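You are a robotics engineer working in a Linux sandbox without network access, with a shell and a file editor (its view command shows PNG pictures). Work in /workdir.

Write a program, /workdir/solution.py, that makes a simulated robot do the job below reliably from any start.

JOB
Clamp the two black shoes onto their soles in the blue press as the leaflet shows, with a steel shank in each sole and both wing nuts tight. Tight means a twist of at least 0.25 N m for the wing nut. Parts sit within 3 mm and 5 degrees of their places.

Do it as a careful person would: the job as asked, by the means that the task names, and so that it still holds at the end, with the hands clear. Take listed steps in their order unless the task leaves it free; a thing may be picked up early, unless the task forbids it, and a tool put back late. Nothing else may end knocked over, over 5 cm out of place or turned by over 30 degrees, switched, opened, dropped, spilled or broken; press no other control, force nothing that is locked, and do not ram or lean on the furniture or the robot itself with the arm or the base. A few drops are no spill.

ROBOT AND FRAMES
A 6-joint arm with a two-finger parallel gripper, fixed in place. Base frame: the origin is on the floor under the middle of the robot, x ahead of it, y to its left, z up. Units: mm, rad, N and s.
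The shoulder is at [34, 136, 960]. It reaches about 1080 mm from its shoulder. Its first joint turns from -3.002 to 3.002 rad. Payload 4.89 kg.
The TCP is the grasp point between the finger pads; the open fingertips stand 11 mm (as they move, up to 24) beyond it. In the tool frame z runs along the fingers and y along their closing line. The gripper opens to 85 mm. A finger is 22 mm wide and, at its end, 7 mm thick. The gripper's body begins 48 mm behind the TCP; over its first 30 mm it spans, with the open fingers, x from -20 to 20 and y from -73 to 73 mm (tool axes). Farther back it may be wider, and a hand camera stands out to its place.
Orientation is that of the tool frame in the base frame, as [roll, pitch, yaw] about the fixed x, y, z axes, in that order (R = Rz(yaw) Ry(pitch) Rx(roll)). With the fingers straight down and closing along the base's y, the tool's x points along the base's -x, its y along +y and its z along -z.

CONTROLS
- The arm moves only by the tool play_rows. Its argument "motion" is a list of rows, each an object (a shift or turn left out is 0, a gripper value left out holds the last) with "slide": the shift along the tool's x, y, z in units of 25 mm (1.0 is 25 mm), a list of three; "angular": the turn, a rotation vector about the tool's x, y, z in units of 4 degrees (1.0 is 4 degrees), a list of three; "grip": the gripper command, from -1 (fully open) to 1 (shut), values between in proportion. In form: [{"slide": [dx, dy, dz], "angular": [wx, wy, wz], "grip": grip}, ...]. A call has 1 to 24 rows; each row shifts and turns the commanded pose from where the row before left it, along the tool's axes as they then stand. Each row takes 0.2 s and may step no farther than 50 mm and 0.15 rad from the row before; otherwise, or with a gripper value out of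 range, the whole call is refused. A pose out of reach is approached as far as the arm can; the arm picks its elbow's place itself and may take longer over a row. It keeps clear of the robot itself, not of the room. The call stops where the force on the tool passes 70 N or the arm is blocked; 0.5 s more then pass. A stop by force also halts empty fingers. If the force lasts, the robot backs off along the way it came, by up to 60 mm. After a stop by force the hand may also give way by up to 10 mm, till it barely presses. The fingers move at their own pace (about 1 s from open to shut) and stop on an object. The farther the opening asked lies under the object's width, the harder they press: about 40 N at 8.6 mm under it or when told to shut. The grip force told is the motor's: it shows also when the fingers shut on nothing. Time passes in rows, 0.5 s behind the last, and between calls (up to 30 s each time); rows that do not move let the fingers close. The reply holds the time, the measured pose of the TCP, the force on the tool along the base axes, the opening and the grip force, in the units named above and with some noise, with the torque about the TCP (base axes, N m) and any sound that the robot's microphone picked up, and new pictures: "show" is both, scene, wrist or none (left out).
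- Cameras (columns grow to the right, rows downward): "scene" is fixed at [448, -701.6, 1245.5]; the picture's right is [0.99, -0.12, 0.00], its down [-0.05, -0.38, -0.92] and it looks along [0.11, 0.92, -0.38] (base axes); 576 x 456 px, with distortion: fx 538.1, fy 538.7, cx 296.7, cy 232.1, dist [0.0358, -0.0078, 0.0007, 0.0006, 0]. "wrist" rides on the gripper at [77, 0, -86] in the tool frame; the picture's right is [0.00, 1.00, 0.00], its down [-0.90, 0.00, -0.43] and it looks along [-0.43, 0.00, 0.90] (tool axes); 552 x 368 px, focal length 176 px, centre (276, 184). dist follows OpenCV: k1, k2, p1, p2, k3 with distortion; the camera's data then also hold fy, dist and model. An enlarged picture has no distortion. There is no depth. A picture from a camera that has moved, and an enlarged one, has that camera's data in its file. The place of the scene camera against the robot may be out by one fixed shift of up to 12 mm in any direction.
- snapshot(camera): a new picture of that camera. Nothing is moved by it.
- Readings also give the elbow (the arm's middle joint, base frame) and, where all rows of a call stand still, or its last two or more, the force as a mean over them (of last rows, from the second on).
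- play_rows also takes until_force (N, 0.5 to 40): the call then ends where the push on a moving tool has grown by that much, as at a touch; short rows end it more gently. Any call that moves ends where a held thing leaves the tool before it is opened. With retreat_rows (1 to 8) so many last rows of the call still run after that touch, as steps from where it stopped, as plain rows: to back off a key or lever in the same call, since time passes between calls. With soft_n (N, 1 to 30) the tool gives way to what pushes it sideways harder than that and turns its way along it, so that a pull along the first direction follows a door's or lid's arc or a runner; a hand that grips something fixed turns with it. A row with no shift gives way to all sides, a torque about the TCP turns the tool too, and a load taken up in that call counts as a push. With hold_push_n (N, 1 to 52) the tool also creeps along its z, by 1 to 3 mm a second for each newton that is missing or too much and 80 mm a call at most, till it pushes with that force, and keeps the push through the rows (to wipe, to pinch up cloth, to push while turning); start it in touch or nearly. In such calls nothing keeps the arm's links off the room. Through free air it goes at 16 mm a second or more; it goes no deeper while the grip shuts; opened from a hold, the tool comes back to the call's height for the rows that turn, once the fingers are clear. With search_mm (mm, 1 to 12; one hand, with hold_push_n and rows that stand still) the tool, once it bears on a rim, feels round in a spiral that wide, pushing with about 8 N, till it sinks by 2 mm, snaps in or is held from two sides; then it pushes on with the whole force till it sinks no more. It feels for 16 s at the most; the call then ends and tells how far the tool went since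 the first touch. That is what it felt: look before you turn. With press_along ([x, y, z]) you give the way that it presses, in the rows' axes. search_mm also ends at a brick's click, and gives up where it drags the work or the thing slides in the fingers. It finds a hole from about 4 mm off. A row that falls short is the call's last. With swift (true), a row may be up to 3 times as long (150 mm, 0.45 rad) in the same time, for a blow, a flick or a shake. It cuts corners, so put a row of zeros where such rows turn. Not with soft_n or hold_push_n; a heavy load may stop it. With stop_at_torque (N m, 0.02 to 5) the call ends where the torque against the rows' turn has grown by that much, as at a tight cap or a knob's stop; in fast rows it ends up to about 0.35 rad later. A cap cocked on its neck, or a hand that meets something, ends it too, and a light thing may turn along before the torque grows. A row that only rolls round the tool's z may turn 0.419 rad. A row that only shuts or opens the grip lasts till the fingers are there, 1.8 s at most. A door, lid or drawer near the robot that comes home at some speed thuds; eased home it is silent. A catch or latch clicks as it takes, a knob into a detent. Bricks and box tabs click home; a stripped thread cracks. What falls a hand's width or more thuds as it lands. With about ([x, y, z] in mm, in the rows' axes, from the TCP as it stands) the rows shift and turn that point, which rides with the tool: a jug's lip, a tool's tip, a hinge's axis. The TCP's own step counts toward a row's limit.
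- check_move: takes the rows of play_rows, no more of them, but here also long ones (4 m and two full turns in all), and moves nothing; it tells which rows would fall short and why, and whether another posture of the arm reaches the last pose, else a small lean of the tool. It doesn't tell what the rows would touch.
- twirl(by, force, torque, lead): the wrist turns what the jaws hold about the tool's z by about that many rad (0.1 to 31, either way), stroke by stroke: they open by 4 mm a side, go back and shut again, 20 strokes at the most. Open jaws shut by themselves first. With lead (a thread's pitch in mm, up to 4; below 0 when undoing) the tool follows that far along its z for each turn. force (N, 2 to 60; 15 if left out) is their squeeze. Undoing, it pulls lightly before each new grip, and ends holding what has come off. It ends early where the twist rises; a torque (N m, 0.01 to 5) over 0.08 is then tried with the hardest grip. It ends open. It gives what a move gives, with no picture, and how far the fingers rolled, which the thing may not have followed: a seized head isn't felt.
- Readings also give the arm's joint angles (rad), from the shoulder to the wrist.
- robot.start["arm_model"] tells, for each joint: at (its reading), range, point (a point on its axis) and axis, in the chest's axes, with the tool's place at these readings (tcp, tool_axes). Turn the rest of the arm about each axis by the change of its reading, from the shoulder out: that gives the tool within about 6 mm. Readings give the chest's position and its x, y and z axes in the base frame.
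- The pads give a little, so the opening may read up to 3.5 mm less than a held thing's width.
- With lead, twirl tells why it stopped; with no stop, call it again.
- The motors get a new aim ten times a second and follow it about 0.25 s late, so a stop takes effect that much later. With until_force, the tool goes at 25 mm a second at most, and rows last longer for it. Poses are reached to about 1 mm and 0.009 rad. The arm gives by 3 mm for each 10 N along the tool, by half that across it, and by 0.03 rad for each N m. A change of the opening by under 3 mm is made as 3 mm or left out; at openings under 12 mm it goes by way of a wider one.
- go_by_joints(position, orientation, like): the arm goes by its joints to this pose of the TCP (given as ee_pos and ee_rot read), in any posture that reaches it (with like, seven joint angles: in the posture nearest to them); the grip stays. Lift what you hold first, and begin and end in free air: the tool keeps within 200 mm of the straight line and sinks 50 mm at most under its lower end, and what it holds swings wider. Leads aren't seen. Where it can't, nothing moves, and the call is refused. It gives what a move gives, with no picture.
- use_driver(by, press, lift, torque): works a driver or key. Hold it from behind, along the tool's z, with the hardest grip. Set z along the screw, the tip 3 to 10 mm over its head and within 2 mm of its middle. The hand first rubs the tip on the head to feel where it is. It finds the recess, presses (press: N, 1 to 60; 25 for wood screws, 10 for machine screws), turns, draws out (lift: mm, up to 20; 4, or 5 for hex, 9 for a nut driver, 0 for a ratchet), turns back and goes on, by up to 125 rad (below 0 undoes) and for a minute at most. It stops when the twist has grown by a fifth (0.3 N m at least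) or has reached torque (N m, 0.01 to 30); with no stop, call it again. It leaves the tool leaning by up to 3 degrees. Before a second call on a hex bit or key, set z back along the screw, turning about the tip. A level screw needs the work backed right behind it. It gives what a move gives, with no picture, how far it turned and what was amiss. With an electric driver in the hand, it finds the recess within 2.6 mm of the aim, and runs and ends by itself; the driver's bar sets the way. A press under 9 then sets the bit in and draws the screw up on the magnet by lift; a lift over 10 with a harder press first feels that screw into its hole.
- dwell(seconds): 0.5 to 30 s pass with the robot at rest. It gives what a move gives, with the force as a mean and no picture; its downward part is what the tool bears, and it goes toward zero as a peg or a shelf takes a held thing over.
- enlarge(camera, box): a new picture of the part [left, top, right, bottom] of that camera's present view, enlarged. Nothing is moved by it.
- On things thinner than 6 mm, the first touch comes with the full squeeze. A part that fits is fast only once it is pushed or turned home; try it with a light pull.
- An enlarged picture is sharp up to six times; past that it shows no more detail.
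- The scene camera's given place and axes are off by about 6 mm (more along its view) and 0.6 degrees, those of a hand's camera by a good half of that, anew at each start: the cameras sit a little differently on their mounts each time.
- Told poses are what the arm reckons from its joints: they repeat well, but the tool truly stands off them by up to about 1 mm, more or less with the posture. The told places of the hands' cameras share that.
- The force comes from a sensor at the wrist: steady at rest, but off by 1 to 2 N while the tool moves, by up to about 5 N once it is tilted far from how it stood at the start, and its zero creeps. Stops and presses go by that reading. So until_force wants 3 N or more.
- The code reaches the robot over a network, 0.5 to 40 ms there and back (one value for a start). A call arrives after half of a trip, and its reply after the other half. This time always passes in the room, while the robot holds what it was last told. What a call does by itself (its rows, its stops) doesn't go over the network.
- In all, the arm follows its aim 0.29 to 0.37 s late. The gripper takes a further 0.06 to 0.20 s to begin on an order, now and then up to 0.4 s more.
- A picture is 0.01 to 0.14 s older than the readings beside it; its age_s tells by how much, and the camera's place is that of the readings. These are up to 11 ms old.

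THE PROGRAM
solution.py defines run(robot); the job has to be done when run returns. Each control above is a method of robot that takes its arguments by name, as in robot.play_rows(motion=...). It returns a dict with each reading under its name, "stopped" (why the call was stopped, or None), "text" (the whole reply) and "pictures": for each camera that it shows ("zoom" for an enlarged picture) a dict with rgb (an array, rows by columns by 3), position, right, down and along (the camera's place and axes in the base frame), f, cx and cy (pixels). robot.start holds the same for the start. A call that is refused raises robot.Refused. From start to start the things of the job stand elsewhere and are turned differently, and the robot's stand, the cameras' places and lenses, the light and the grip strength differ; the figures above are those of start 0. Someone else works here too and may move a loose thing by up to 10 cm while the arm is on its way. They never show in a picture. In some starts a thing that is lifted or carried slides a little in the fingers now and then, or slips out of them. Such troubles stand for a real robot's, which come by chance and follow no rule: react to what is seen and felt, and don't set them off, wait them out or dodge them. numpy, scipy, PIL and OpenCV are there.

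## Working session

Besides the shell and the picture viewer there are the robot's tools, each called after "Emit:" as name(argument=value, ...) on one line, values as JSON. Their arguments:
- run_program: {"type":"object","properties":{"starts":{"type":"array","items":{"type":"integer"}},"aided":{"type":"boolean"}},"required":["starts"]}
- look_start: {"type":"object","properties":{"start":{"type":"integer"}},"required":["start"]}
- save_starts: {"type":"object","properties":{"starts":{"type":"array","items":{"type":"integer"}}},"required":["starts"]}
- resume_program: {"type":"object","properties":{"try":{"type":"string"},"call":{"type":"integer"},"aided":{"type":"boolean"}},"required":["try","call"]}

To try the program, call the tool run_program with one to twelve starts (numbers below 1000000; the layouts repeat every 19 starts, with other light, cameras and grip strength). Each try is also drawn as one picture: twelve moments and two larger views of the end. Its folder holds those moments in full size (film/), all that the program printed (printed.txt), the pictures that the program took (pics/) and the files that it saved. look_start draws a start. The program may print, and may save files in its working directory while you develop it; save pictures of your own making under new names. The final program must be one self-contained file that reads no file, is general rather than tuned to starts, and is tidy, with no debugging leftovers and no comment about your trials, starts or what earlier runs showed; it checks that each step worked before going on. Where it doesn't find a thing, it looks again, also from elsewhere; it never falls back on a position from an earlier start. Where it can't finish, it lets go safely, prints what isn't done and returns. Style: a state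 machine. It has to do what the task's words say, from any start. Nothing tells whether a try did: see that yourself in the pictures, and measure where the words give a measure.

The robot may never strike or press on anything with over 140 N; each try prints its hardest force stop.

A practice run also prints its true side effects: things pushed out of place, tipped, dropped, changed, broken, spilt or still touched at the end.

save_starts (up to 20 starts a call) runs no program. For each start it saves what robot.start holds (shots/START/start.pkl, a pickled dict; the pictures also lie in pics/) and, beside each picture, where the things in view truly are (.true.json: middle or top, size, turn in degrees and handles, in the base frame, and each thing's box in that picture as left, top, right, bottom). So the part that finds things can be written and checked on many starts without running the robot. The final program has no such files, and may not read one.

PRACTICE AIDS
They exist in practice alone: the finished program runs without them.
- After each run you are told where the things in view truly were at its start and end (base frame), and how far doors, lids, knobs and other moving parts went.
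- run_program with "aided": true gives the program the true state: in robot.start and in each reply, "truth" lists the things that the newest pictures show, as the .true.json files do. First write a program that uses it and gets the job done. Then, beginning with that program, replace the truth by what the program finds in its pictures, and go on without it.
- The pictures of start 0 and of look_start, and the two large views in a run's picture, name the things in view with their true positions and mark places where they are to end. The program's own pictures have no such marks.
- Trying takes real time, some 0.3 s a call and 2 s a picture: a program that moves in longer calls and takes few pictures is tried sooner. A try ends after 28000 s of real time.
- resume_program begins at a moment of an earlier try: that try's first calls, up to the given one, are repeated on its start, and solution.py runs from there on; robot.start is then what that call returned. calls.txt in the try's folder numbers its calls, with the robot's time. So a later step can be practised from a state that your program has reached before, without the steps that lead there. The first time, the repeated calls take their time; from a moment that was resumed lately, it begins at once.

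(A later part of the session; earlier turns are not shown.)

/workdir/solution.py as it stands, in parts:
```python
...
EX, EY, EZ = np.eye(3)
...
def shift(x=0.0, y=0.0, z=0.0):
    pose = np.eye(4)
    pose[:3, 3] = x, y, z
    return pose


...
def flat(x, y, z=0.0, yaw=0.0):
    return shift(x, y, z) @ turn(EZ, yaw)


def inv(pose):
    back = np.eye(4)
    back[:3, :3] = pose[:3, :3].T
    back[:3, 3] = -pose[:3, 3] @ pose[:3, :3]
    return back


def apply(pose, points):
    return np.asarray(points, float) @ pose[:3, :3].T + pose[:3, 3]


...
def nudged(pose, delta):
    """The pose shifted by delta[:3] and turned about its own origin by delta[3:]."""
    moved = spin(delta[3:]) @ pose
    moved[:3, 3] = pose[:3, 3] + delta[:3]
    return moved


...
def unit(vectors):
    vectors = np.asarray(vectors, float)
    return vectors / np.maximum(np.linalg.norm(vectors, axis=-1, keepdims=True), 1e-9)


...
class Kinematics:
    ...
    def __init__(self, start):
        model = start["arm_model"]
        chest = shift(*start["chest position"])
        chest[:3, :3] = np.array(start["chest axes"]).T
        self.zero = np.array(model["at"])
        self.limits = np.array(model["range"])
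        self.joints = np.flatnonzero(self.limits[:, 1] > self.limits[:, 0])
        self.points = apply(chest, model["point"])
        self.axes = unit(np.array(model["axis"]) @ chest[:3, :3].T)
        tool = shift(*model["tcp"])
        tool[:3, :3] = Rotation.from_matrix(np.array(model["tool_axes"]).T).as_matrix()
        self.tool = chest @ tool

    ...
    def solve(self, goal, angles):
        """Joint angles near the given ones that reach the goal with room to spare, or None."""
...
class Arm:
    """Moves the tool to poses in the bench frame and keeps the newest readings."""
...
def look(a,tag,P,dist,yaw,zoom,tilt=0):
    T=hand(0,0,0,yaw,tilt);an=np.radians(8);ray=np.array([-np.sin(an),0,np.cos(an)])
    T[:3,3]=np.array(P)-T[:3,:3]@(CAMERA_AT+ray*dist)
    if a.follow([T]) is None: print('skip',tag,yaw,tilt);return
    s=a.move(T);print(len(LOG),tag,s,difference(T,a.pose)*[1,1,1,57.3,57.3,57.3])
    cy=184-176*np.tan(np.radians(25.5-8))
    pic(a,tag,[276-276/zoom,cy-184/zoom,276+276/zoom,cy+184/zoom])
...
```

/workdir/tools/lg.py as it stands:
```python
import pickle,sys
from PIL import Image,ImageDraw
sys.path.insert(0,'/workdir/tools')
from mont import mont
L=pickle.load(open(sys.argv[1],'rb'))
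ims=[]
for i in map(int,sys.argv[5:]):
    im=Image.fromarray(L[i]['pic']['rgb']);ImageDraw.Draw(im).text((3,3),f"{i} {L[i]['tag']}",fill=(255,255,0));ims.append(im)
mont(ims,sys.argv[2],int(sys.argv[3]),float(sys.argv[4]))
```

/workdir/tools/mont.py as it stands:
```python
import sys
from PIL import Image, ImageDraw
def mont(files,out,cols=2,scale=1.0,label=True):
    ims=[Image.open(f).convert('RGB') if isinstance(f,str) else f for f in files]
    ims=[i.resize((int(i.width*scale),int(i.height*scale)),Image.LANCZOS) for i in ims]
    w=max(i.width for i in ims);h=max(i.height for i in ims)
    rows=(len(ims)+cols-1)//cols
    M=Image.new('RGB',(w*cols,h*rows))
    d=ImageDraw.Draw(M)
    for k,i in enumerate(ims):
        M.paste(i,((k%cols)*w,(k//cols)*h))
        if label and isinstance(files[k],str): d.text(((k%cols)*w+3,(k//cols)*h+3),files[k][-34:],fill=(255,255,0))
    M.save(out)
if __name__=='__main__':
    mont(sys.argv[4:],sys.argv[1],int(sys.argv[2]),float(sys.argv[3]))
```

View /workdir/v/a.png

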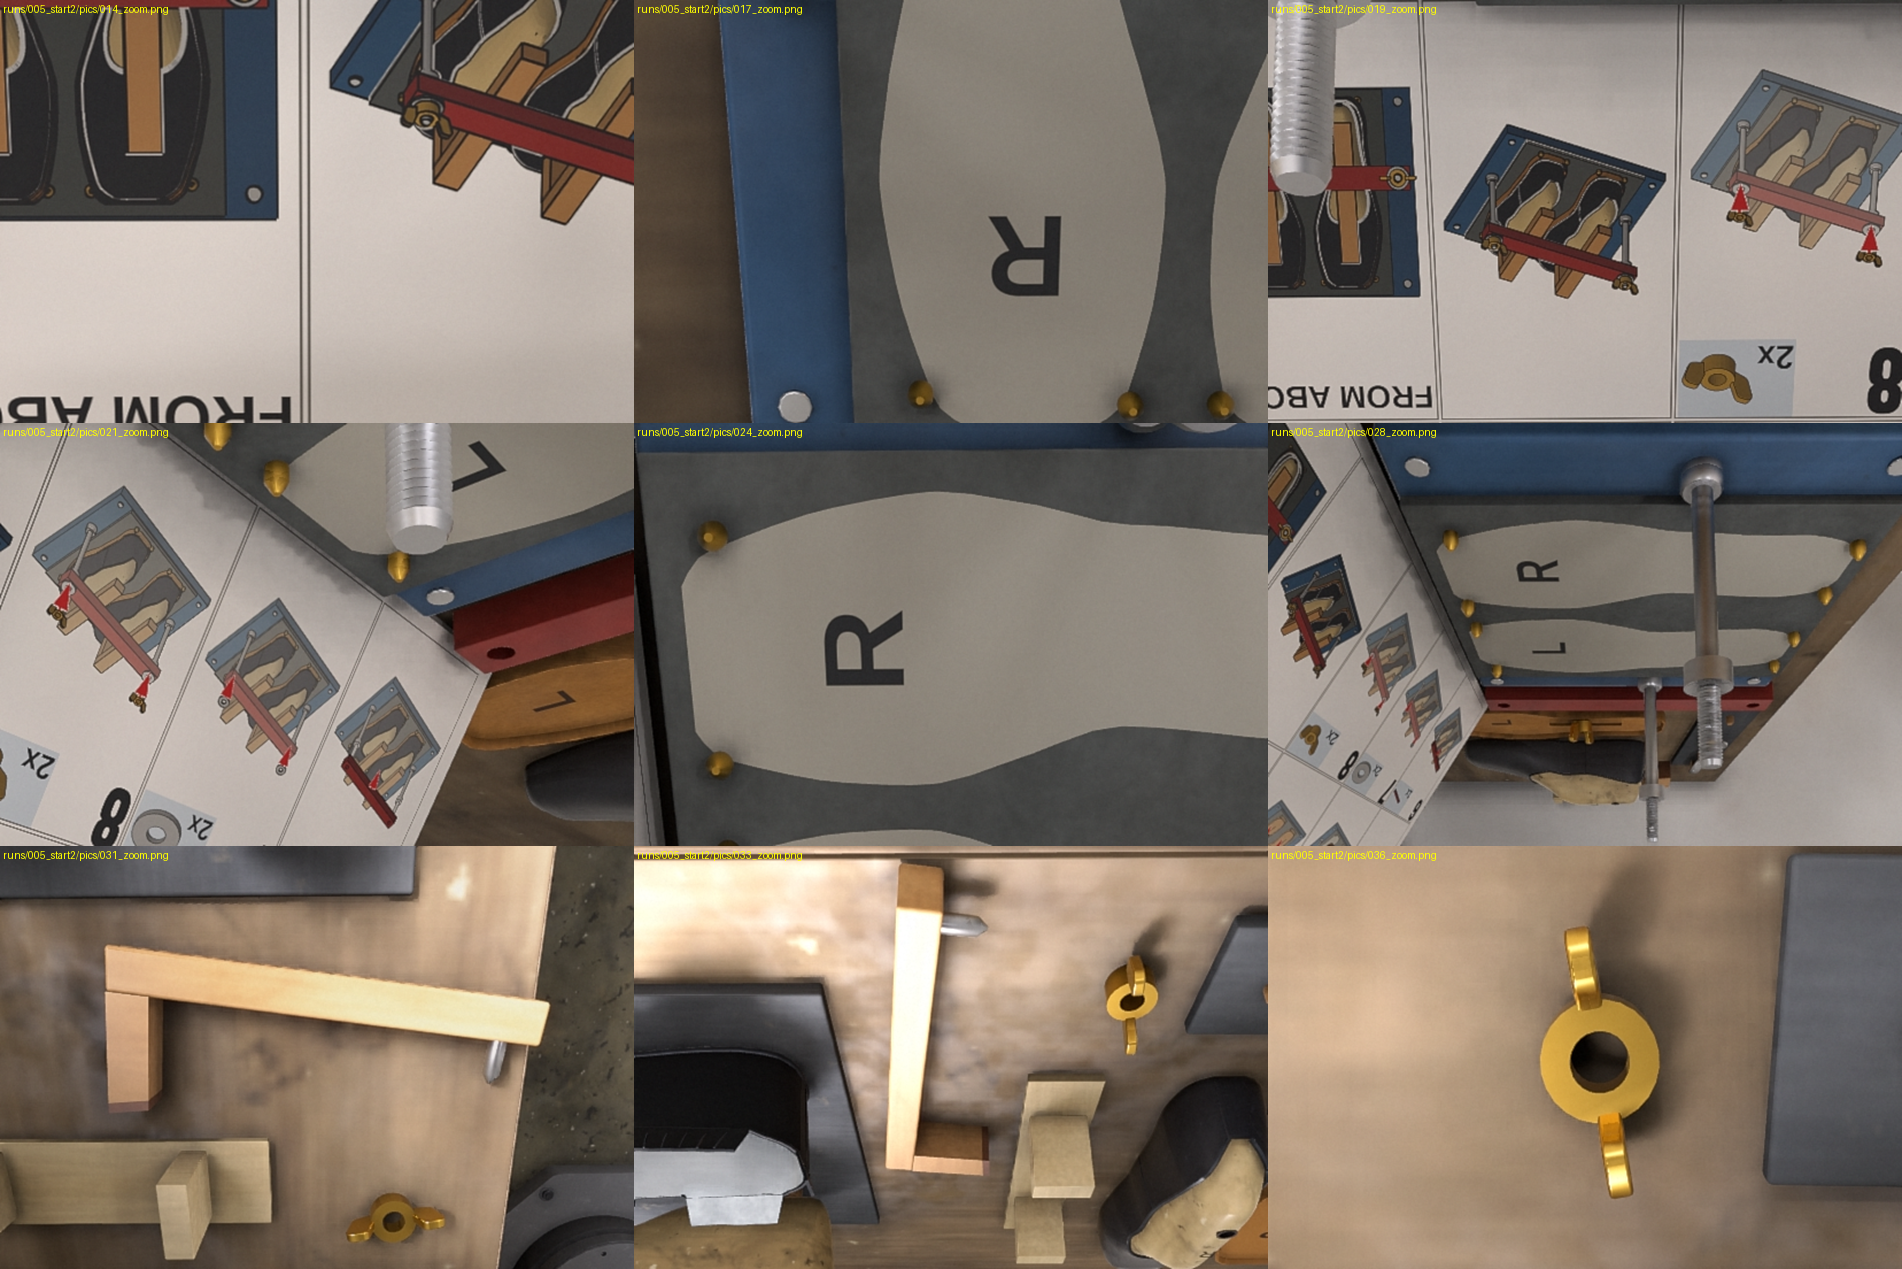

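```bash
cd /workdir
cat > src/c_shapes.py <<'E'


# ---------------------------------------------------------------- shapes

def circle(radius, x=0.0, y=0.0, corners=24):
    angles = (np.arange(corners) + 0.5) * 2 * np.pi / corners
    return np.c_[np.cos(angles), np.sin(angles)] * radius / np.cos(np.pi / corners) + [x, y]


def rectangle(x0, x1, y0, y1):
    return np.array([[x0, y0], [x1, y0], [x1, y1], [x0, y1]], float)


def along(a, b, spacing):
    count = max(1, int(round(np.linalg.norm(b - a) / spacing)))
    return a + (b - a) * ((np.arange(count) + 0.5) / count)[:, None]


class Shape:
    """A thing's edges, as points with a tangent and the normals of the two faces that meet
    there, and the convex solids that fill it, as sets of planes."""

    def __init__(self, spacing):
        self.spacing = spacing
        self.edges = np.zeros((0, 4, 3))
        self.creased = np.zeros(0, bool)
        self.solids = []

    @property
    def points(self):
        return self.edges[:, 0]

    def edge(self, a, b, face, other_face, creased=True, pose=np.eye(4)):
        points = apply(pose, along(a, b, self.spacing))
        vectors = unit([b - a, face, other_face]) @ pose[:3, :3].T
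        rows = np.concatenate([points[:, None], np.tile(vectors, (len(points), 1, 1))], axis=1)
        self.edges = np.concatenate([self.edges, rows])
        self.creased = np.r_[self.creased, [creased] * len(points)]

    def ring(self, outline, z, face=EZ, wall=1.0, pose=np.eye(4)):
        """A closed edge, anticlockwise; with wall=0 it shows only from the side of its face."""
        corners = np.c_[outline, np.broadcast_to(z, len(outline))]
        for a, b in zip(corners, np.roll(corners, -1, axis=0)):
            side = wall * unit(np.cross(b - a, EZ)) + (1 - wall) * face
            self.edge(a, b, face, side, pose=pose)
        return self

    def fill(self, outline, z0, z1, pose=np.eye(4)):
        corners = np.c_[outline, np.zeros(len(outline))]
        normals = np.r_[unit(np.cross(np.roll(corners, -1, axis=0) - corners, EZ)), [EZ, -EZ]]
        anchors = apply(pose, np.r_[corners, [EZ * z1, EZ * z0]])
        normals = normals @ pose[:3, :3].T
        self.solids.append(np.c_[normals, -np.sum(normals * anchors, axis=1)])
        return self

    def prism(self, outline, z0, z1, pose=np.eye(4)):
        self.ring(outline, z1, EZ, pose=pose).ring(outline, z0, -EZ, pose=pose)
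        corners = np.c_[outline, np.zeros(len(outline))]
        walls = unit(np.cross(np.roll(corners, -1, axis=0) - corners, EZ))
        if z1 - z0 > 1.5 * self.spacing:
            for corner, wall, previous in zip(corners, walls, np.roll(walls, 1, axis=0)):
                self.edge(corner + EZ * z0, corner + EZ * z1, wall, previous, wall @ previous < 0.5, pose)
        return self.fill(outline, z0, z1, pose)

    def box(self, x0, x1, y0, y1, z0, z1):
        return self.prism(rectangle(x0, x1, y0, y1), z0, z1)

    def distance(self, points):
        """A lower bound of the points' distance from the solids; negative inside."""
        nearest = np.full(len(points), np.inf)
        for planes in self.solids:
            nearest = np.minimum(nearest, (points @ planes[:, :3].T + planes[:, 3]).max(axis=1))
        return nearest

    def hides(self, eye, points, margin=-0.3):
        """Which of the points the solids, grown by the margin, hide from the eye."""
        hidden = np.zeros(len(points), bool)
        for planes in self.solids:
            outside = planes[:, :3] @ eye + planes[:, 3] - margin
            slope = (points - eye) @ planes[:, :3].T + 1e-9
            crossing = -outside / slope
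            enter = np.where(slope < 0, crossing, 0).max(axis=1)
            leave = np.where(slope > 0, crossing, 1).min(axis=1)
            hidden |= np.maximum(enter, 0) < np.minimum(leave, 1)
        return hidden

    def seen_from(self, eye):
        """The edges that show from the eye, and which of them are outlines."""
        facing = np.einsum("nij,nj->ni", self.edges[:, 2:], eye - self.points) > 0
        outline = facing[:, 0] != facing[:, 1]
        shown = np.flatnonzero(outline | (facing[:, 0] & self.creased))
        shown = shown[~self.hides(eye, self.points[shown])]
        return self.edges[shown], outline[shown]
E
cat > src/e_vision.py <<'E'


# ---------------------------------------------------------------- seeing

OPPONENT = np.array([[0.33, 0.33, 0.33], [0.7, -0.7, 0.0], [0.35, 0.35, -0.7]], np.float32)


def sample(image, pixels, smooth=cv2.INTER_LINEAR):
    """The image's values at an array of pixel positions; zero outside."""
    pixels = np.asarray(pixels, np.float32)
    grid = np.clip(pixels.reshape(-1, pixels.shape[-2], 2), -99, 9999)
    return cv2.remap(image, grid, None, smooth).reshape(pixels.shape[:-1] + image.shape[2:])


def edge_field(rgb, blur):
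    """The squared colour gradient, as a vector at twice the gradient's angle."""
    colour = cv2.GaussianBlur(rgb @ OPPONENT.T, (0, 0), blur)
    gx = cv2.Scharr(colour, -1, 1, 0, scale=1 / 32)
    gy = cv2.Scharr(colour, -1, 0, 1, scale=1 / 32)
    return np.dstack([(gx * gx - gy * gy).sum(axis=2), (2 * gx * gy).sum(axis=2)])


def faint_level(rgb):
    """The squared gradient at which an edge counts half."""
    return (1.2 + 0.018 * cv2.GaussianBlur(rgb.mean(axis=2), (0, 0), 3)) ** 2


def doubled(normals):
    x, y = normals[..., 0], normals[..., 1]
    return np.stack([x * x - y * y, 2 * x * y], axis=-1)


class View:
    """A picture with its camera's pose, and the things that may hide others in it."""

    def __init__(self, picture, frame=np.eye(4), mount=np.eye(4)):
        self.rgb = np.asarray(picture["rgb"], np.float32)
        self.size = np.array(self.rgb.shape[1::-1])
        self.focal = picture["f"]
        self.centre = np.array([picture["cx"], picture["cy"]]) - 0.5
        told = shift(*picture["position"])
        axes = np.c_[picture["right"], picture["down"], picture["along"]]
        told[:3, :3] = Rotation.from_matrix(axes).as_matrix()
        self.pose = inv(frame) @ told @ mount
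        self.field = edge_field(self.rgb, 0.6)
        self.faint = faint_level(self.rgb)
        self.blockers = []

    @property
    def eye(self):
        return self.pose[:3, 3]

    def pixels(self, local):
        return local[..., :2] / np.maximum(local[..., 2:], 1) * self.focal + self.centre

    def project(self, points):
        return self.pixels(apply(inv(self.pose), points))

    def on_level(self, pixels, z):
        rays = np.c_[(pixels - self.centre) / self.focal, np.ones(len(pixels))] @ self.pose[:3, :3].T
        return self.eye + rays * (z - self.eye[2]) / np.minimum(rays[:, 2:], -0.2)

    def shows(self, points, others=()):
        pixels = self.project(points)
        shown = np.all((pixels > 3) & (pixels < self.size - 4), axis=1)
        for shape, pose in [*self.blockers, *others]:
            back = inv(pose)
            shown[shown] = ~shape.hides(apply(back, self.eye), apply(back, points[shown]), 0.0)
        return shown

    def edges_of(self, shape, pose, others=()):
        edges, outline = shape.seen_from(apply(inv(pose), self.eye))
        shown = self.shows(apply(pose, edges[:, 0]), others)
        return edges[shown], outline[shown]

    def trace(self, edges, in_camera):
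        """Where the edges lie in the picture, and their normals there."""
        pixels = self.pixels(apply(in_camera, edges[:, 0]))
        tangents = unit(self.pixels(apply(in_camera, edges[:, 0] + edges[:, 1])) - pixels)
        return pixels, tangents[:, ::-1] * [1, -1]

    def crossings(self, pixels, normals, reach):
        """Offsets along the normals at which the picture has edges, and their strengths."""
        steps = np.arange(-np.ceil(reach) - 1, np.ceil(reach) + 1.1, 0.5)
        field = sample(self.field, pixels[:, None] + steps[:, None] * normals[:, None], cv2.INTER_CUBIC)
        power = np.maximum(np.einsum("nkj,nj->nk", field, doubled(normals)), 0)
        before, here, after = power[:, :-2], power[:, 1:-1], power[:, 2:]
        offsets = steps[1:-1] + 0.25 * np.clip((after - before) / (2 * here - before - after + 1e-6), -1, 1)
        peaks = here * (here > before) * (here >= after) / np.maximum(sample(self.faint, pixels), 1)[:, None]
        best = np.argsort(-peaks, axis=1)[:, :4]
        return np.take_along_axis(offsets, best, 1), np.sqrt(np.take_along_axis(peaks, best, 1))


def match_edges(sights, place, spread, reach, start=None):
    """Finds the parameters at which model edges lie on the pictures' edges.

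    sights is a list of (view, edges); place(parameters) gives the model's pose in each view's
    camera; spread is the expected size of each parameter, and reach how far (mm) to look.
    Returns the parameters and, for each view, how well each edge point is borne out."""
    spread = np.asarray(spread, float)
    free = np.flatnonzero(spread)
    values = np.zeros(len(spread)) if start is None else np.array(start, float)
    support = []
    for share in (1, 0.7, 0.5, 0.3, 0.15, 0, 0):
        poses = place(values)
        varied = [place(values + 1e-3 * spread * (np.arange(len(spread)) == k)) for k in free]
        blocks = []
        for index, (view, edges) in enumerate(sights):
            pixels, normals = view.trace(edges, poses[index])
            scale = view.focal / max(np.linalg.norm(apply(poses[index], edges[:, 0].mean(axis=0))), 1)
            width = max(0.8, 0.25 * scale, min(0.5 * reach * scale * share, 20))
            slopes = [np.sum((view.pixels(apply(v[index], edges[:, 0])) - pixels) * normals, axis=1)
                      for v in varied]
            offsets, strengths = view.crossings(pixels, normals, 2.5 * width)
            blocks.append((1e3 * np.array(slopes).T / width, offsets / width, strengths))
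        slopes, offsets, strengths = map(np.concatenate, zip(*blocks))
        appeal = strengths ** 2 / (1 + strengths ** 2) * np.sqrt(strengths)
        step = np.zeros(len(free))
        for _ in range(4):
            weights = appeal * np.exp(-0.5 * (offsets - (slopes @ step)[:, None]) ** 2)
            weights /= weights.sum(axis=1, keepdims=True) + 0.3
            weights *= min(1.0, 40.0 * len(sights) / len(weights))
            normal = (slopes.T * weights.sum(axis=1)) @ slopes + 0.25 * np.eye(len(free))
            pull = slopes.T @ (weights * offsets).sum(axis=1) - 0.25 * values[free] / spread[free]
            step = np.linalg.solve(normal, pull)
        values[free] += step * spread[free]
        near = np.exp(-0.25 * (offsets - (slopes @ step)[:, None]) ** 2)
        borne = (near * strengths ** 2 / (1 + strengths ** 2)).max(axis=1)
        support = np.split(borne, np.cumsum([len(edges) for _, edges in sights])[:-1])
    return values, support


def spread_of(xy, z, tilt, yaw):
    return np.r_[xy, xy, z, np.radians([tilt, tilt, yaw])]


def align(shape, pose, views, spread, reach, others=(), start=None):
    """Refines a pose in the views. Returns it with a score from 0 to 1."""
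    delta = np.zeros(6) if start is None else start
    score = 0.0
    for reach in (reach, min(reach, 1.0)):
        sights = [(view, *view.edges_of(shape, nudged(pose, delta), others)) for view in views]
        sights = [sight for sight in sights if len(sight[1]) >= 12]
        if not sights:
            return pose, 0.0
        cameras = [inv(view.pose) for view, _, _ in sights]
        delta, support = match_edges([sight[:2] for sight in sights],
                                     lambda values: cameras @ nudged(pose, values), spread, reach, delta)
        weights = np.where(np.concatenate([outline for _, _, outline in sights]), 1.0, 0.5)
        score = np.concatenate(support) @ weights / (weights.sum() + 3)
    return nudged(pose, delta), score
E
cat > tools/dev.py <<'E'
import glob,pickle,json,sys,time
from PIL import Image
sys.path.insert(0,'/workdir/tools')
from mont import mont
for f in sorted(glob.glob('/workdir/src/*.py')): exec(compile(open(f).read(),f,'exec'))
np.set_printoptions(precision=2,suppress=True,linewidth=200)
def p6(T): return np.r_[T[:3,3],Rotation.from_matrix(T[:3,:3]).as_euler('xyz',degrees=True)]
def loadpics(d):
    out=[]
    for f in sorted(glob.glob(d+'/pics/*zoom.png')):
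        p=json.load(open(f[:-3]+'json'));p['rgb']=np.array(Image.open(f).convert('RGB'));out.append(p)
    return out
def overlay(view,items,scale=1.5,crop=True,size=None,gamma=.75,others=()):
    P=[view.project(apply(T,view.edges_of(S,T,others)[0][:,0])) for S,T in items]
    P=np.concatenate(P) if P else np.zeros((0,2))
    lo,hi=np.zeros(2),view.size.astype(float)
    if crop and len(P): lo=np.maximum(P.min(0)-15,0);hi=np.minimum(P.max(0)+15,view.size)
    if size: scale=min(size[0]/(hi-lo)[0],size[1]/(hi-lo)[1])
    M=np.array([[scale,0,-lo[0]*scale],[0,scale,-lo[1]*scale]])
    im=cv2.warpAffine((255*(view.rgb/255)**gamma).astype(np.uint8),M,tuple(((hi-lo)*scale).astype(int)),flags=cv2.INTER_CUBIC)
    for p in (P-lo)*scale: cv2.circle(im,tuple(np.round(p*4).astype(int)),3,(0,255,0),-1,cv2.LINE_AA,2)
    return im
def show(ims,cols=1,out='/workdir/v/a.png'): mont([Image.fromarray(i) for i in ims],out,cols)
def gridview(view,T,xr,yr,z,s,grid=10,axes=(0,1,2)):
    xs=np.arange(xr[0],xr[1],1/s);ys=np.arange(yr[1],yr[0],-1/s)
    X,Y=np.meshgrid(xs,ys);P=np.zeros(X.shape+(3,));P[...,axes[0]]=X;P[...,axes[1]]=Y;P[...,axes[2]]=z
    im=np.clip(sample(view.rgb,view.project(apply(T,P)),cv2.INTER_CUBIC),0,255)
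    if not grid: return im
    im=(255*(im/255.)**.75).astype(np.uint8)
    for x in range(int(np.ceil(xr[0]/grid))*grid,xr[1],grid):
        for y in range(int(np.ceil(yr[0]/grid))*grid,yr[1],grid):
            c=(int(round((x-xr[0])*s)),int(round((yr[1]-y)*s)));cv2.circle(im,c,1 if x and y else 2,(0,255,255),-1)
        if x%(2*grid)==0: cv2.putText(im,str(x),(int((x-xr[0])*s)-8,10),0,.35,(255,0,0))
    for y in range(int(np.ceil(yr[0]/grid))*grid,yr[1],grid):
        cv2.putText(im,str(y),(0,int((yr[1]-y)*s)+3),0,.35,(255,0,0))
    return im
def calib(shape,pics,T0,kin=.4):
    V=[View(p) for p in pics];n=len(V);x=np.zeros(12+3*n)
    sp=np.r_[3,3,3,np.radians([.35]*3),spread_of(10,10,.1,2),[kin]*3*n]
    def place(x): return [inv(shift(*x[12+3*i:15+3*i])@v.pose@nudged(np.eye(4),x[:6]))@nudged(T0,x[6:12]) for i,v in enumerate(V)]
    S=[(v,v.edges_of(shape,T0)[0]) for v in V]
    for r in (8,2): x,sup=match_edges(S,place,sp,r,x)
    print('mount',x[:3],np.degrees(x[3:6]),'press',p6(nudged(T0,x[6:12])),[round(float(s.mean()),2) for s in sup]);print(x[12:].reshape(-1,3).T)
    return nudged(np.eye(4),x[:6]),nudged(T0,x[6:12]),x[12:].reshape(-1,3)
E
cat > tools/m1.py <<'E'
exec(open('/workdir/tools/dev.py').read())
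L=pickle.load(open('runs/004_start12/log.pkl','rb'))
F=flat(549.4,388.7,740,45);M=nudged(np.eye(4),np.r_[1.47,1.12,-.1,np.radians([.04,.1,.12])])
s=4
ims=[gridview(View(L[i]['pic'],F,M),np.eye(4),(-125,125),(-100.25,100),23.3,s,0) for i in (1,4,23)]
im=np.mean(ims,0);im=(im+im[::-1])/2;g=im[...,2].astype(np.float32)
hi=cv2.GaussianBlur(cv2.dilate(g,np.ones((21,21))),(0,0),3);lo=cv2.GaussianBlur(cv2.erode(g,np.ones((21,21))),(0,0),3)
m=(g>(np.percentile(g,80)+np.percentile(g,20))/2).astype(np.uint8)[:400]
c=max(cv2.findContours(m,cv2.RETR_EXTERNAL,cv2.CHAIN_APPROX_NONE)[0],key=len)[:,0].astype(float)
P=np.c_[c[:,0]/s-125,100-c[:,1]/s-50]
from scipy.ndimage import gaussian_filter1d
P=gaussian_filter1d(P,3,axis=0,mode='wrap')
pins=np.array([[-110,23],[-110,-22],[104,31],[107,-36]])
P=P[np.linalg.norm(P[:,None]-pins,axis=2).min(1)>8]
A=cv2.approxPolyDP(P.astype(np.float32),.22,True)[:,0]
print(len(A),np.round(A.astype(float),1).tolist(),P.min(0),P.max(0))
foot=Shape(4);foot.ring(A+[0,50],23.3,wall=0).ring((A*[1,-1])[::-1]-[0,50],23.3,wall=0)
for x in(-108,108):
  for y in(-121,121): foot.ring(circle(5.2,x,y,12),18.8,wall=0)
M,F,k=calib(foot,[L[i]['pic'] for i in (1,2,3,4,5,6,7)],F)
P5=loadpics('runs/005_start2');L6=pickle.load(open('runs/006_start2/log.pkl','rb'))
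M2,F2,k=calib(foot,P5[:5]+[P5[6],P5[9],P5[11],L6[19]['pic']],flat(408,388.7,740,45))
V={}
for i,e in enumerate(L): V['a%d'%i]=(e['pic'],flat(549.4,388.7,740,45),M)
for i,e in enumerate(P5): V['b%d'%i]=(e,flat(408,388.7,740,45),M2)
for i,e in enumerate(L6): V['c%d'%i]=(e['pic'],flat(408,388.7,740,45),M2)
pickle.dump(V,open('views.pkl','wb'))
E
python3 tools/m1.py;python3 tools/lg.py runs/006_start2/log.pkl v/a.png 3 1 0 3 17 21 22 23
```

```text
50 [[112.9, 15.5], [112.4, 17.2], [111.4, 19.0], [109.2, 21.7], [107.5, 23.2], [91.2, 30.5], [76.2, 35.2], [65.5, 37.6], [55.0, 39.4], [43.0, 41.0], [36.5, 41.2], [28.0, 40.4], [9.8, 37.6], [-9.2, 33.1], [-17.0, 32.3], [-28.2, 31.7], [-44.8, 30.1], [-62.8, 29.1], [-74.0, 29.5], [-82.5, 29.4], [-93.8, 27.4], [-101.2, 24.5], [-110.4, 15.0], [-111.9, 11.8], [-112.2, 10.2], [-112.2, -10.8], [-111.0, -14.0], [-101.7, -24.3], [-99.2, -25.5], [-93.8, -27.3], [-85.2, -29.1], [-81.0, -29.5], [-66.2, -29.2], [-27.0, -25.3], [-17.0, -25.1], [-8.2, -26.5], [0.2, -29.5], [7.8, -32.6], [27.8, -39.6], [38.2, -42.2], [40.8, -42.5], [56.0, -42.5], [68.5, -41.9], [78.0, -40.6], [92.5, -37.6], [98.5, -35.7], [110.5, -28.7], [111.4, -27.7], [112.6, -25.8], [113.0, -23.8]] [-112.42  -42.5 ] [113.    41.24]
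mount [1.54 1.14 1.54] [0.16 0.1  0.2 ] press [549.09 389.08 739.26  -0.02  -0.05  45.  ] [0.96, 0.96, 0.96, 0.95, 0.96, 0.94, 0.94]
[[ 0.23  0.08 -0.12 -0.08  0.03 -0.14  0.01]
 [ 0.23  0.01 -0.13 -0.24  0.18 -0.14  0.1 ]
 [-0.02 -0.01 -0.04  0.29 -0.05 -0.05 -0.12]]
mount [-2.13 -0.7  -0.54] [-0.03 -0.15  0.23] press [406.8  387.85 738.72  -0.     0.09  45.04] [0.96, 0.96, 0.96, 0.97, 0.97, 0.87, 0.9, 0.87, 0.97]
[[-0.18 -0.07 -0.17 -0.01 -0.16  0.46  0.03 -0.15  0.25]
 [-0.14 -0.06 -0.16  0.03 -0.1   0.4  -0.14 -0.07  0.25]
 [ 0.12 -0.11 -0.14  0.05  0.02  0.16  0.11 -0.12 -0.08]]
```

View /workdir/v/a.png

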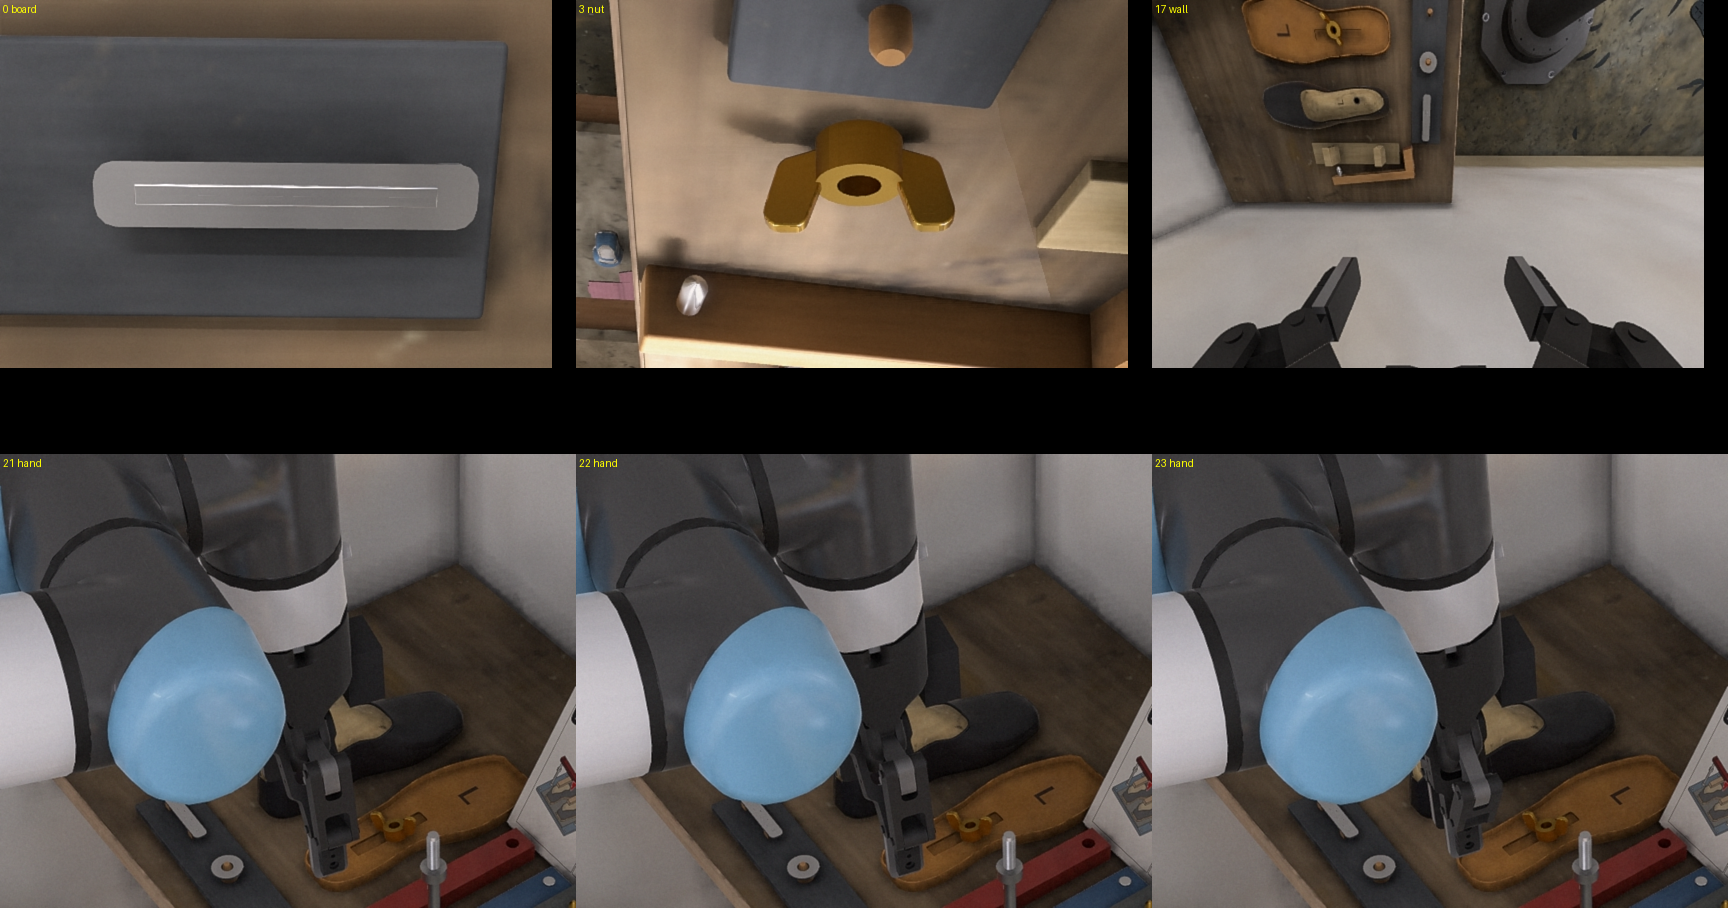

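```bash
cd /workdir; cat >> tools/dev.py <<'E'
def fitshape(build,x0,sig,views,reach=(3,2,1,1),kin=0.3,others=()):
    """build(x)->list of polylines/edges array (N,4,3) of fixed N + Shape for visibility"""
    x0=np.array(x0,float);n=len(x0);x=np.r_[x0,np.zeros(3*len(views))];x0=x.copy();sig=np.r_[np.broadcast_to(sig,n),[kin]*3*len(views)]
    for r in reach:
      for it in range(3):
        global along
        old=along;counts=[]
        def rec(a,b,s):
            p=old(a,b,s);counts.append(len(p));return p
        along=rec;S=build(x[:n]);var=[]
        for k in range(n):
            itc=iter(counts)
            def rep(a,b,s):
                c=next(itc);return a+(b-a)*((np.arange(c)+.5)/c)[:,None]
            along=rep;xx=x[:n].copy();xx[k]+=1e-3*sig[k];var.append(build(xx).points)
        along=old
        A=[];B=[];W=[]
        for i,v in enumerate(views):
            e,_=v.edges_of(S,np.eye(4),others)
            if len(e)<3: continue
            key={p.tobytes():j for j,p in enumerate(S.points)};idx=[key[p.tobytes()] for p in e[:,0]]
            px,nr=v.trace(e,inv(v.pose));sc=v.focal/np.linalg.norm(e[:,0].mean(0)-v.eye);w=max(.8,r*sc/2)
            o,s=v.crossings(px,nr,2.5*w);ww=s**2/(1+s**2)*np.sqrt(s)*np.exp(-.5*(o/w)**2);j=ww.argmax(1);o=o[np.arange(len(j)),j];ww=ww.max(1);ww=ww/(ww+.3)
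            J=np.zeros((len(e),len(x)))
            for k in range(n): J[:,k]=1e3*((v.project(var[k][idx])-px)*nr).sum(1)
            for k in range(3): J[:,n+3*i+k]=((v.project(e[:,0]+np.eye(3)[k]*kin)-px)*nr).sum(1)
            A.append(J);B.append(o);W.append(ww)
        A,B,W=map(np.concatenate,(A,B,W))
        st=np.linalg.solve((A.T*W)@A+np.eye(len(x))*2,A.T@(W*B)-2*(x-x0)/sig)*sig
        x+=st
        for i,v in enumerate(views): v.pose[:3,3]-=st[n+3*i:n+3*i+3]
    print('rms px',np.sqrt((W*B*B).sum()/W.sum()),'w',W.mean(),'kin',np.abs(x[n:]).max())
    return x[:n]
def getv(*names):
    V=pickle.load(open('/workdir/views.pkl','rb'));return [View(*V[n]) for n in names]
E
cat > tools/m2.py <<'E'
exec(open('/workdir/tools/dev.py').read())
L=pickle.load(open('runs/004_start12/log.pkl','rb'));P5=loadpics('runs/005_start2');L6=pickle.load(open('runs/006_start2/log.pkl','rb'))
for e in L6[19:]: print(e['p'],e['q'])
F=flat(549.4,388.7,740,45);M=nudged(np.eye(4),np.r_[1.47,1.12,-.1,np.radians([.04,.1,.12])])
A=np.array([[113.3,16.3],[108,24],[92,31],[76,36],[56,40],[39,42],[25,40.7],[9,38],[-10,33.5],[-30,32],[-62,29.8],[-81,30],[-94,28],[-102,25],[-109,18.5],[-113,11],[-113,-11],[-109,-18.5],[-102,-25],[-94,-28],[-82,-30],[-66,-29.8],[-30,-26],[-17,-25.6],[-8,-27],[10,-34],[26,-39.6],[39,-43],[56,-43.2],[74,-42],[93,-38],[102,-34.5],[111,-29],[113.4,-24.5]])
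def foot(A):
    S=Shape(3);S.ring(A+[0,50],23.3,wall=0).ring((A*[1,-1])[::-1]-[0,50],23.3,wall=0)
    for x in(-108.4,108.4):
        for y in(-121,121): S.ring(circle(5.2,x,y,12),18.8,wall=0)
    for p in [[-110,23],[-110,-22],[104,31],[107,-36]]:
        for s in (1,-1): S.fill(circle(5,p[0],s*(50+p[1]),8),20,33)
    return S
vs=[View(L[i]['pic'],F,M) for i in (1,2,3,4,5,6,7)]
A=fitshape(lambda x:foot(x.reshape(-1,2)),A.ravel(),1,vs).reshape(-1,2)
print(np.round(A,1).tolist(),A.min(0),A.max(0))
M,F,k=calib(foot(A),[L[i]['pic'] for i in (1,2,3,4,5,6,7)],F)
M2,F2,k=calib(foot(A),P5[:5]+[P5[6],P5[9],P5[11],L6[19]['pic']],flat(408,388.7,740,45))
V={}
for i,e in enumerate(L): V['a%d'%i]=(e['pic'],flat(*F[:3,3],45),M)
for i,e in enumerate(P5): V['b%d'%i]=(e,flat(*F2[:3,3],45),M2)
for i,e in enumerate(L6): V['c%d'%i]=(e['pic'],flat(*F2[:3,3],45),M2)
pickle.dump(V,open('views.pkl','wb'));np.save('foot.npy',A)
v=getv('c17')[0];print('floor line',v.on_level(np.array([[1460-1152,154],[1700-1152,156.]]),-740),'table edge',v.on_level(np.array([[1240-1152,201],[1450-1152,203.]]),0))
def B(F,x,y,yaw): return inv(flat(*F[:3,3],45))@flat(x,y,F[2,3],yaw)
ims=[gridview(getv('b12')[0],B(F2,709,-23,38),(-95,95),(-45,45),24,4.5),gridview(getv('c13')[0],B(F2,634,253,45),(-120,120),(-50,50),6,3.7),
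gridview(getv('c3')[0],B(F2,633,6,-125),(-30,30),(-10,26),0,12,5,(0,2,1)),gridview(getv('a18')[0],B(F,679,100,-45),(-120,120),(-40,40),8,3.7),
gridview(getv('c2')[0] if 0 else getv('a16')[0],B(F,912,69,51),(-100,110),(-20,80),0,4.2,10,(0,2,1)),gridview(getv('b11')[0],np.eye(4),(0,170),(-45,5),-116.5,5,10,(2,0,1))]
show(ims,2)
E
python3 tools/m2.py
```

```text
[ 325.4  397.8 1098.5] [ 0.7  -0.07  0.    1.75  1.68  1.57 -1.66]
[ 325.4  397.8 1098.5] [ 0.7  -0.07  0.    1.75  1.68  1.57 -1.66]
[ 253.2  309.9 1053.1] [ 0.64 -0.36  0.    2.09  1.74  1.57  0.08]
[ 253.2  309.9 1053.1] [ 0.64 -0.36  0.    2.09  1.74  1.57  0.08]
[ 253.2  309.9 1053.1] [ 0.64 -0.36  0.    2.09  1.74  1.57  0.08]
rms px 0.18699177769349715 w 0.9022745235524524 kin 0.6144735320870909
[[113.2, 16.5], [108.0, 24.2], [92.0, 30.8], [75.9, 35.8], [56.0, 39.8], [39.0, 41.8], [25.1, 40.5], [9.0, 37.8], [-10.0, 33.2], [-30.0, 31.7], [-61.8, 29.1], [-81.1, 29.9], [-93.8, 27.7], [-102.1, 24.8], [-109.4, 18.7], [-112.7, 11.1], [-112.7, -11.2], [-109.4, -18.7], [-102.0, -24.8], [-93.9, -27.6], [-82.1, -29.8], [-66.0, -29.4], [-30.0, -25.6], [-17.0, -25.1], [-8.0, -26.7], [10.2, -33.6], [26.1, -39.3], [39.1, -42.7], [56.0, -42.9], [74.0, -41.5], [92.9, -37.7], [102.1, -35.0], [111.2, -29.2], [113.2, -24.7]] [-112.73  -42.89] [113.25  41.79]
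mount [1.53 1.23 0.41] [0.12 0.1  0.2 ] press [549.16 389.15 739.19  -0.03   0.01  45.01] [0.98, 0.98, 0.98, 0.98, 0.98, 0.96, 0.96]
[[ 0.17  0.07 -0.09 -0.07  0.01 -0.11  0.01]
 [ 0.17  0.05 -0.13 -0.23  0.15 -0.14  0.13]
 [ 0.05 -0.03 -0.06  0.09 -0.03  0.02 -0.04]]
mount [-2.51 -0.17 -1.89] [-0.01 -0.1   0.25] press [406.87 387.83 738.68   0.02   0.1   45.07] [0.98, 0.98, 0.98, 0.98, 0.98, 0.92, 0.94, 0.9, 0.98]
[[-0.25 -0.09 -0.23 -0.08 -0.22  0.73  0.19 -0.08  0.04]
 [-0.08  0.05 -0.12  0.09 -0.04  0.26 -0.3  -0.09  0.23]
 [ 0.06 -0.19 -0.14  0.02 -0.04  0.11  0.32 -0.06 -0.08]]
floor line [[ -290.67   554.17  -740.  ]
 [-1604.7    560.76  -740.  ]] table edge [[ 311.25  553.3     0.  ]
 [-163.49  556.96    0.  ]]
```

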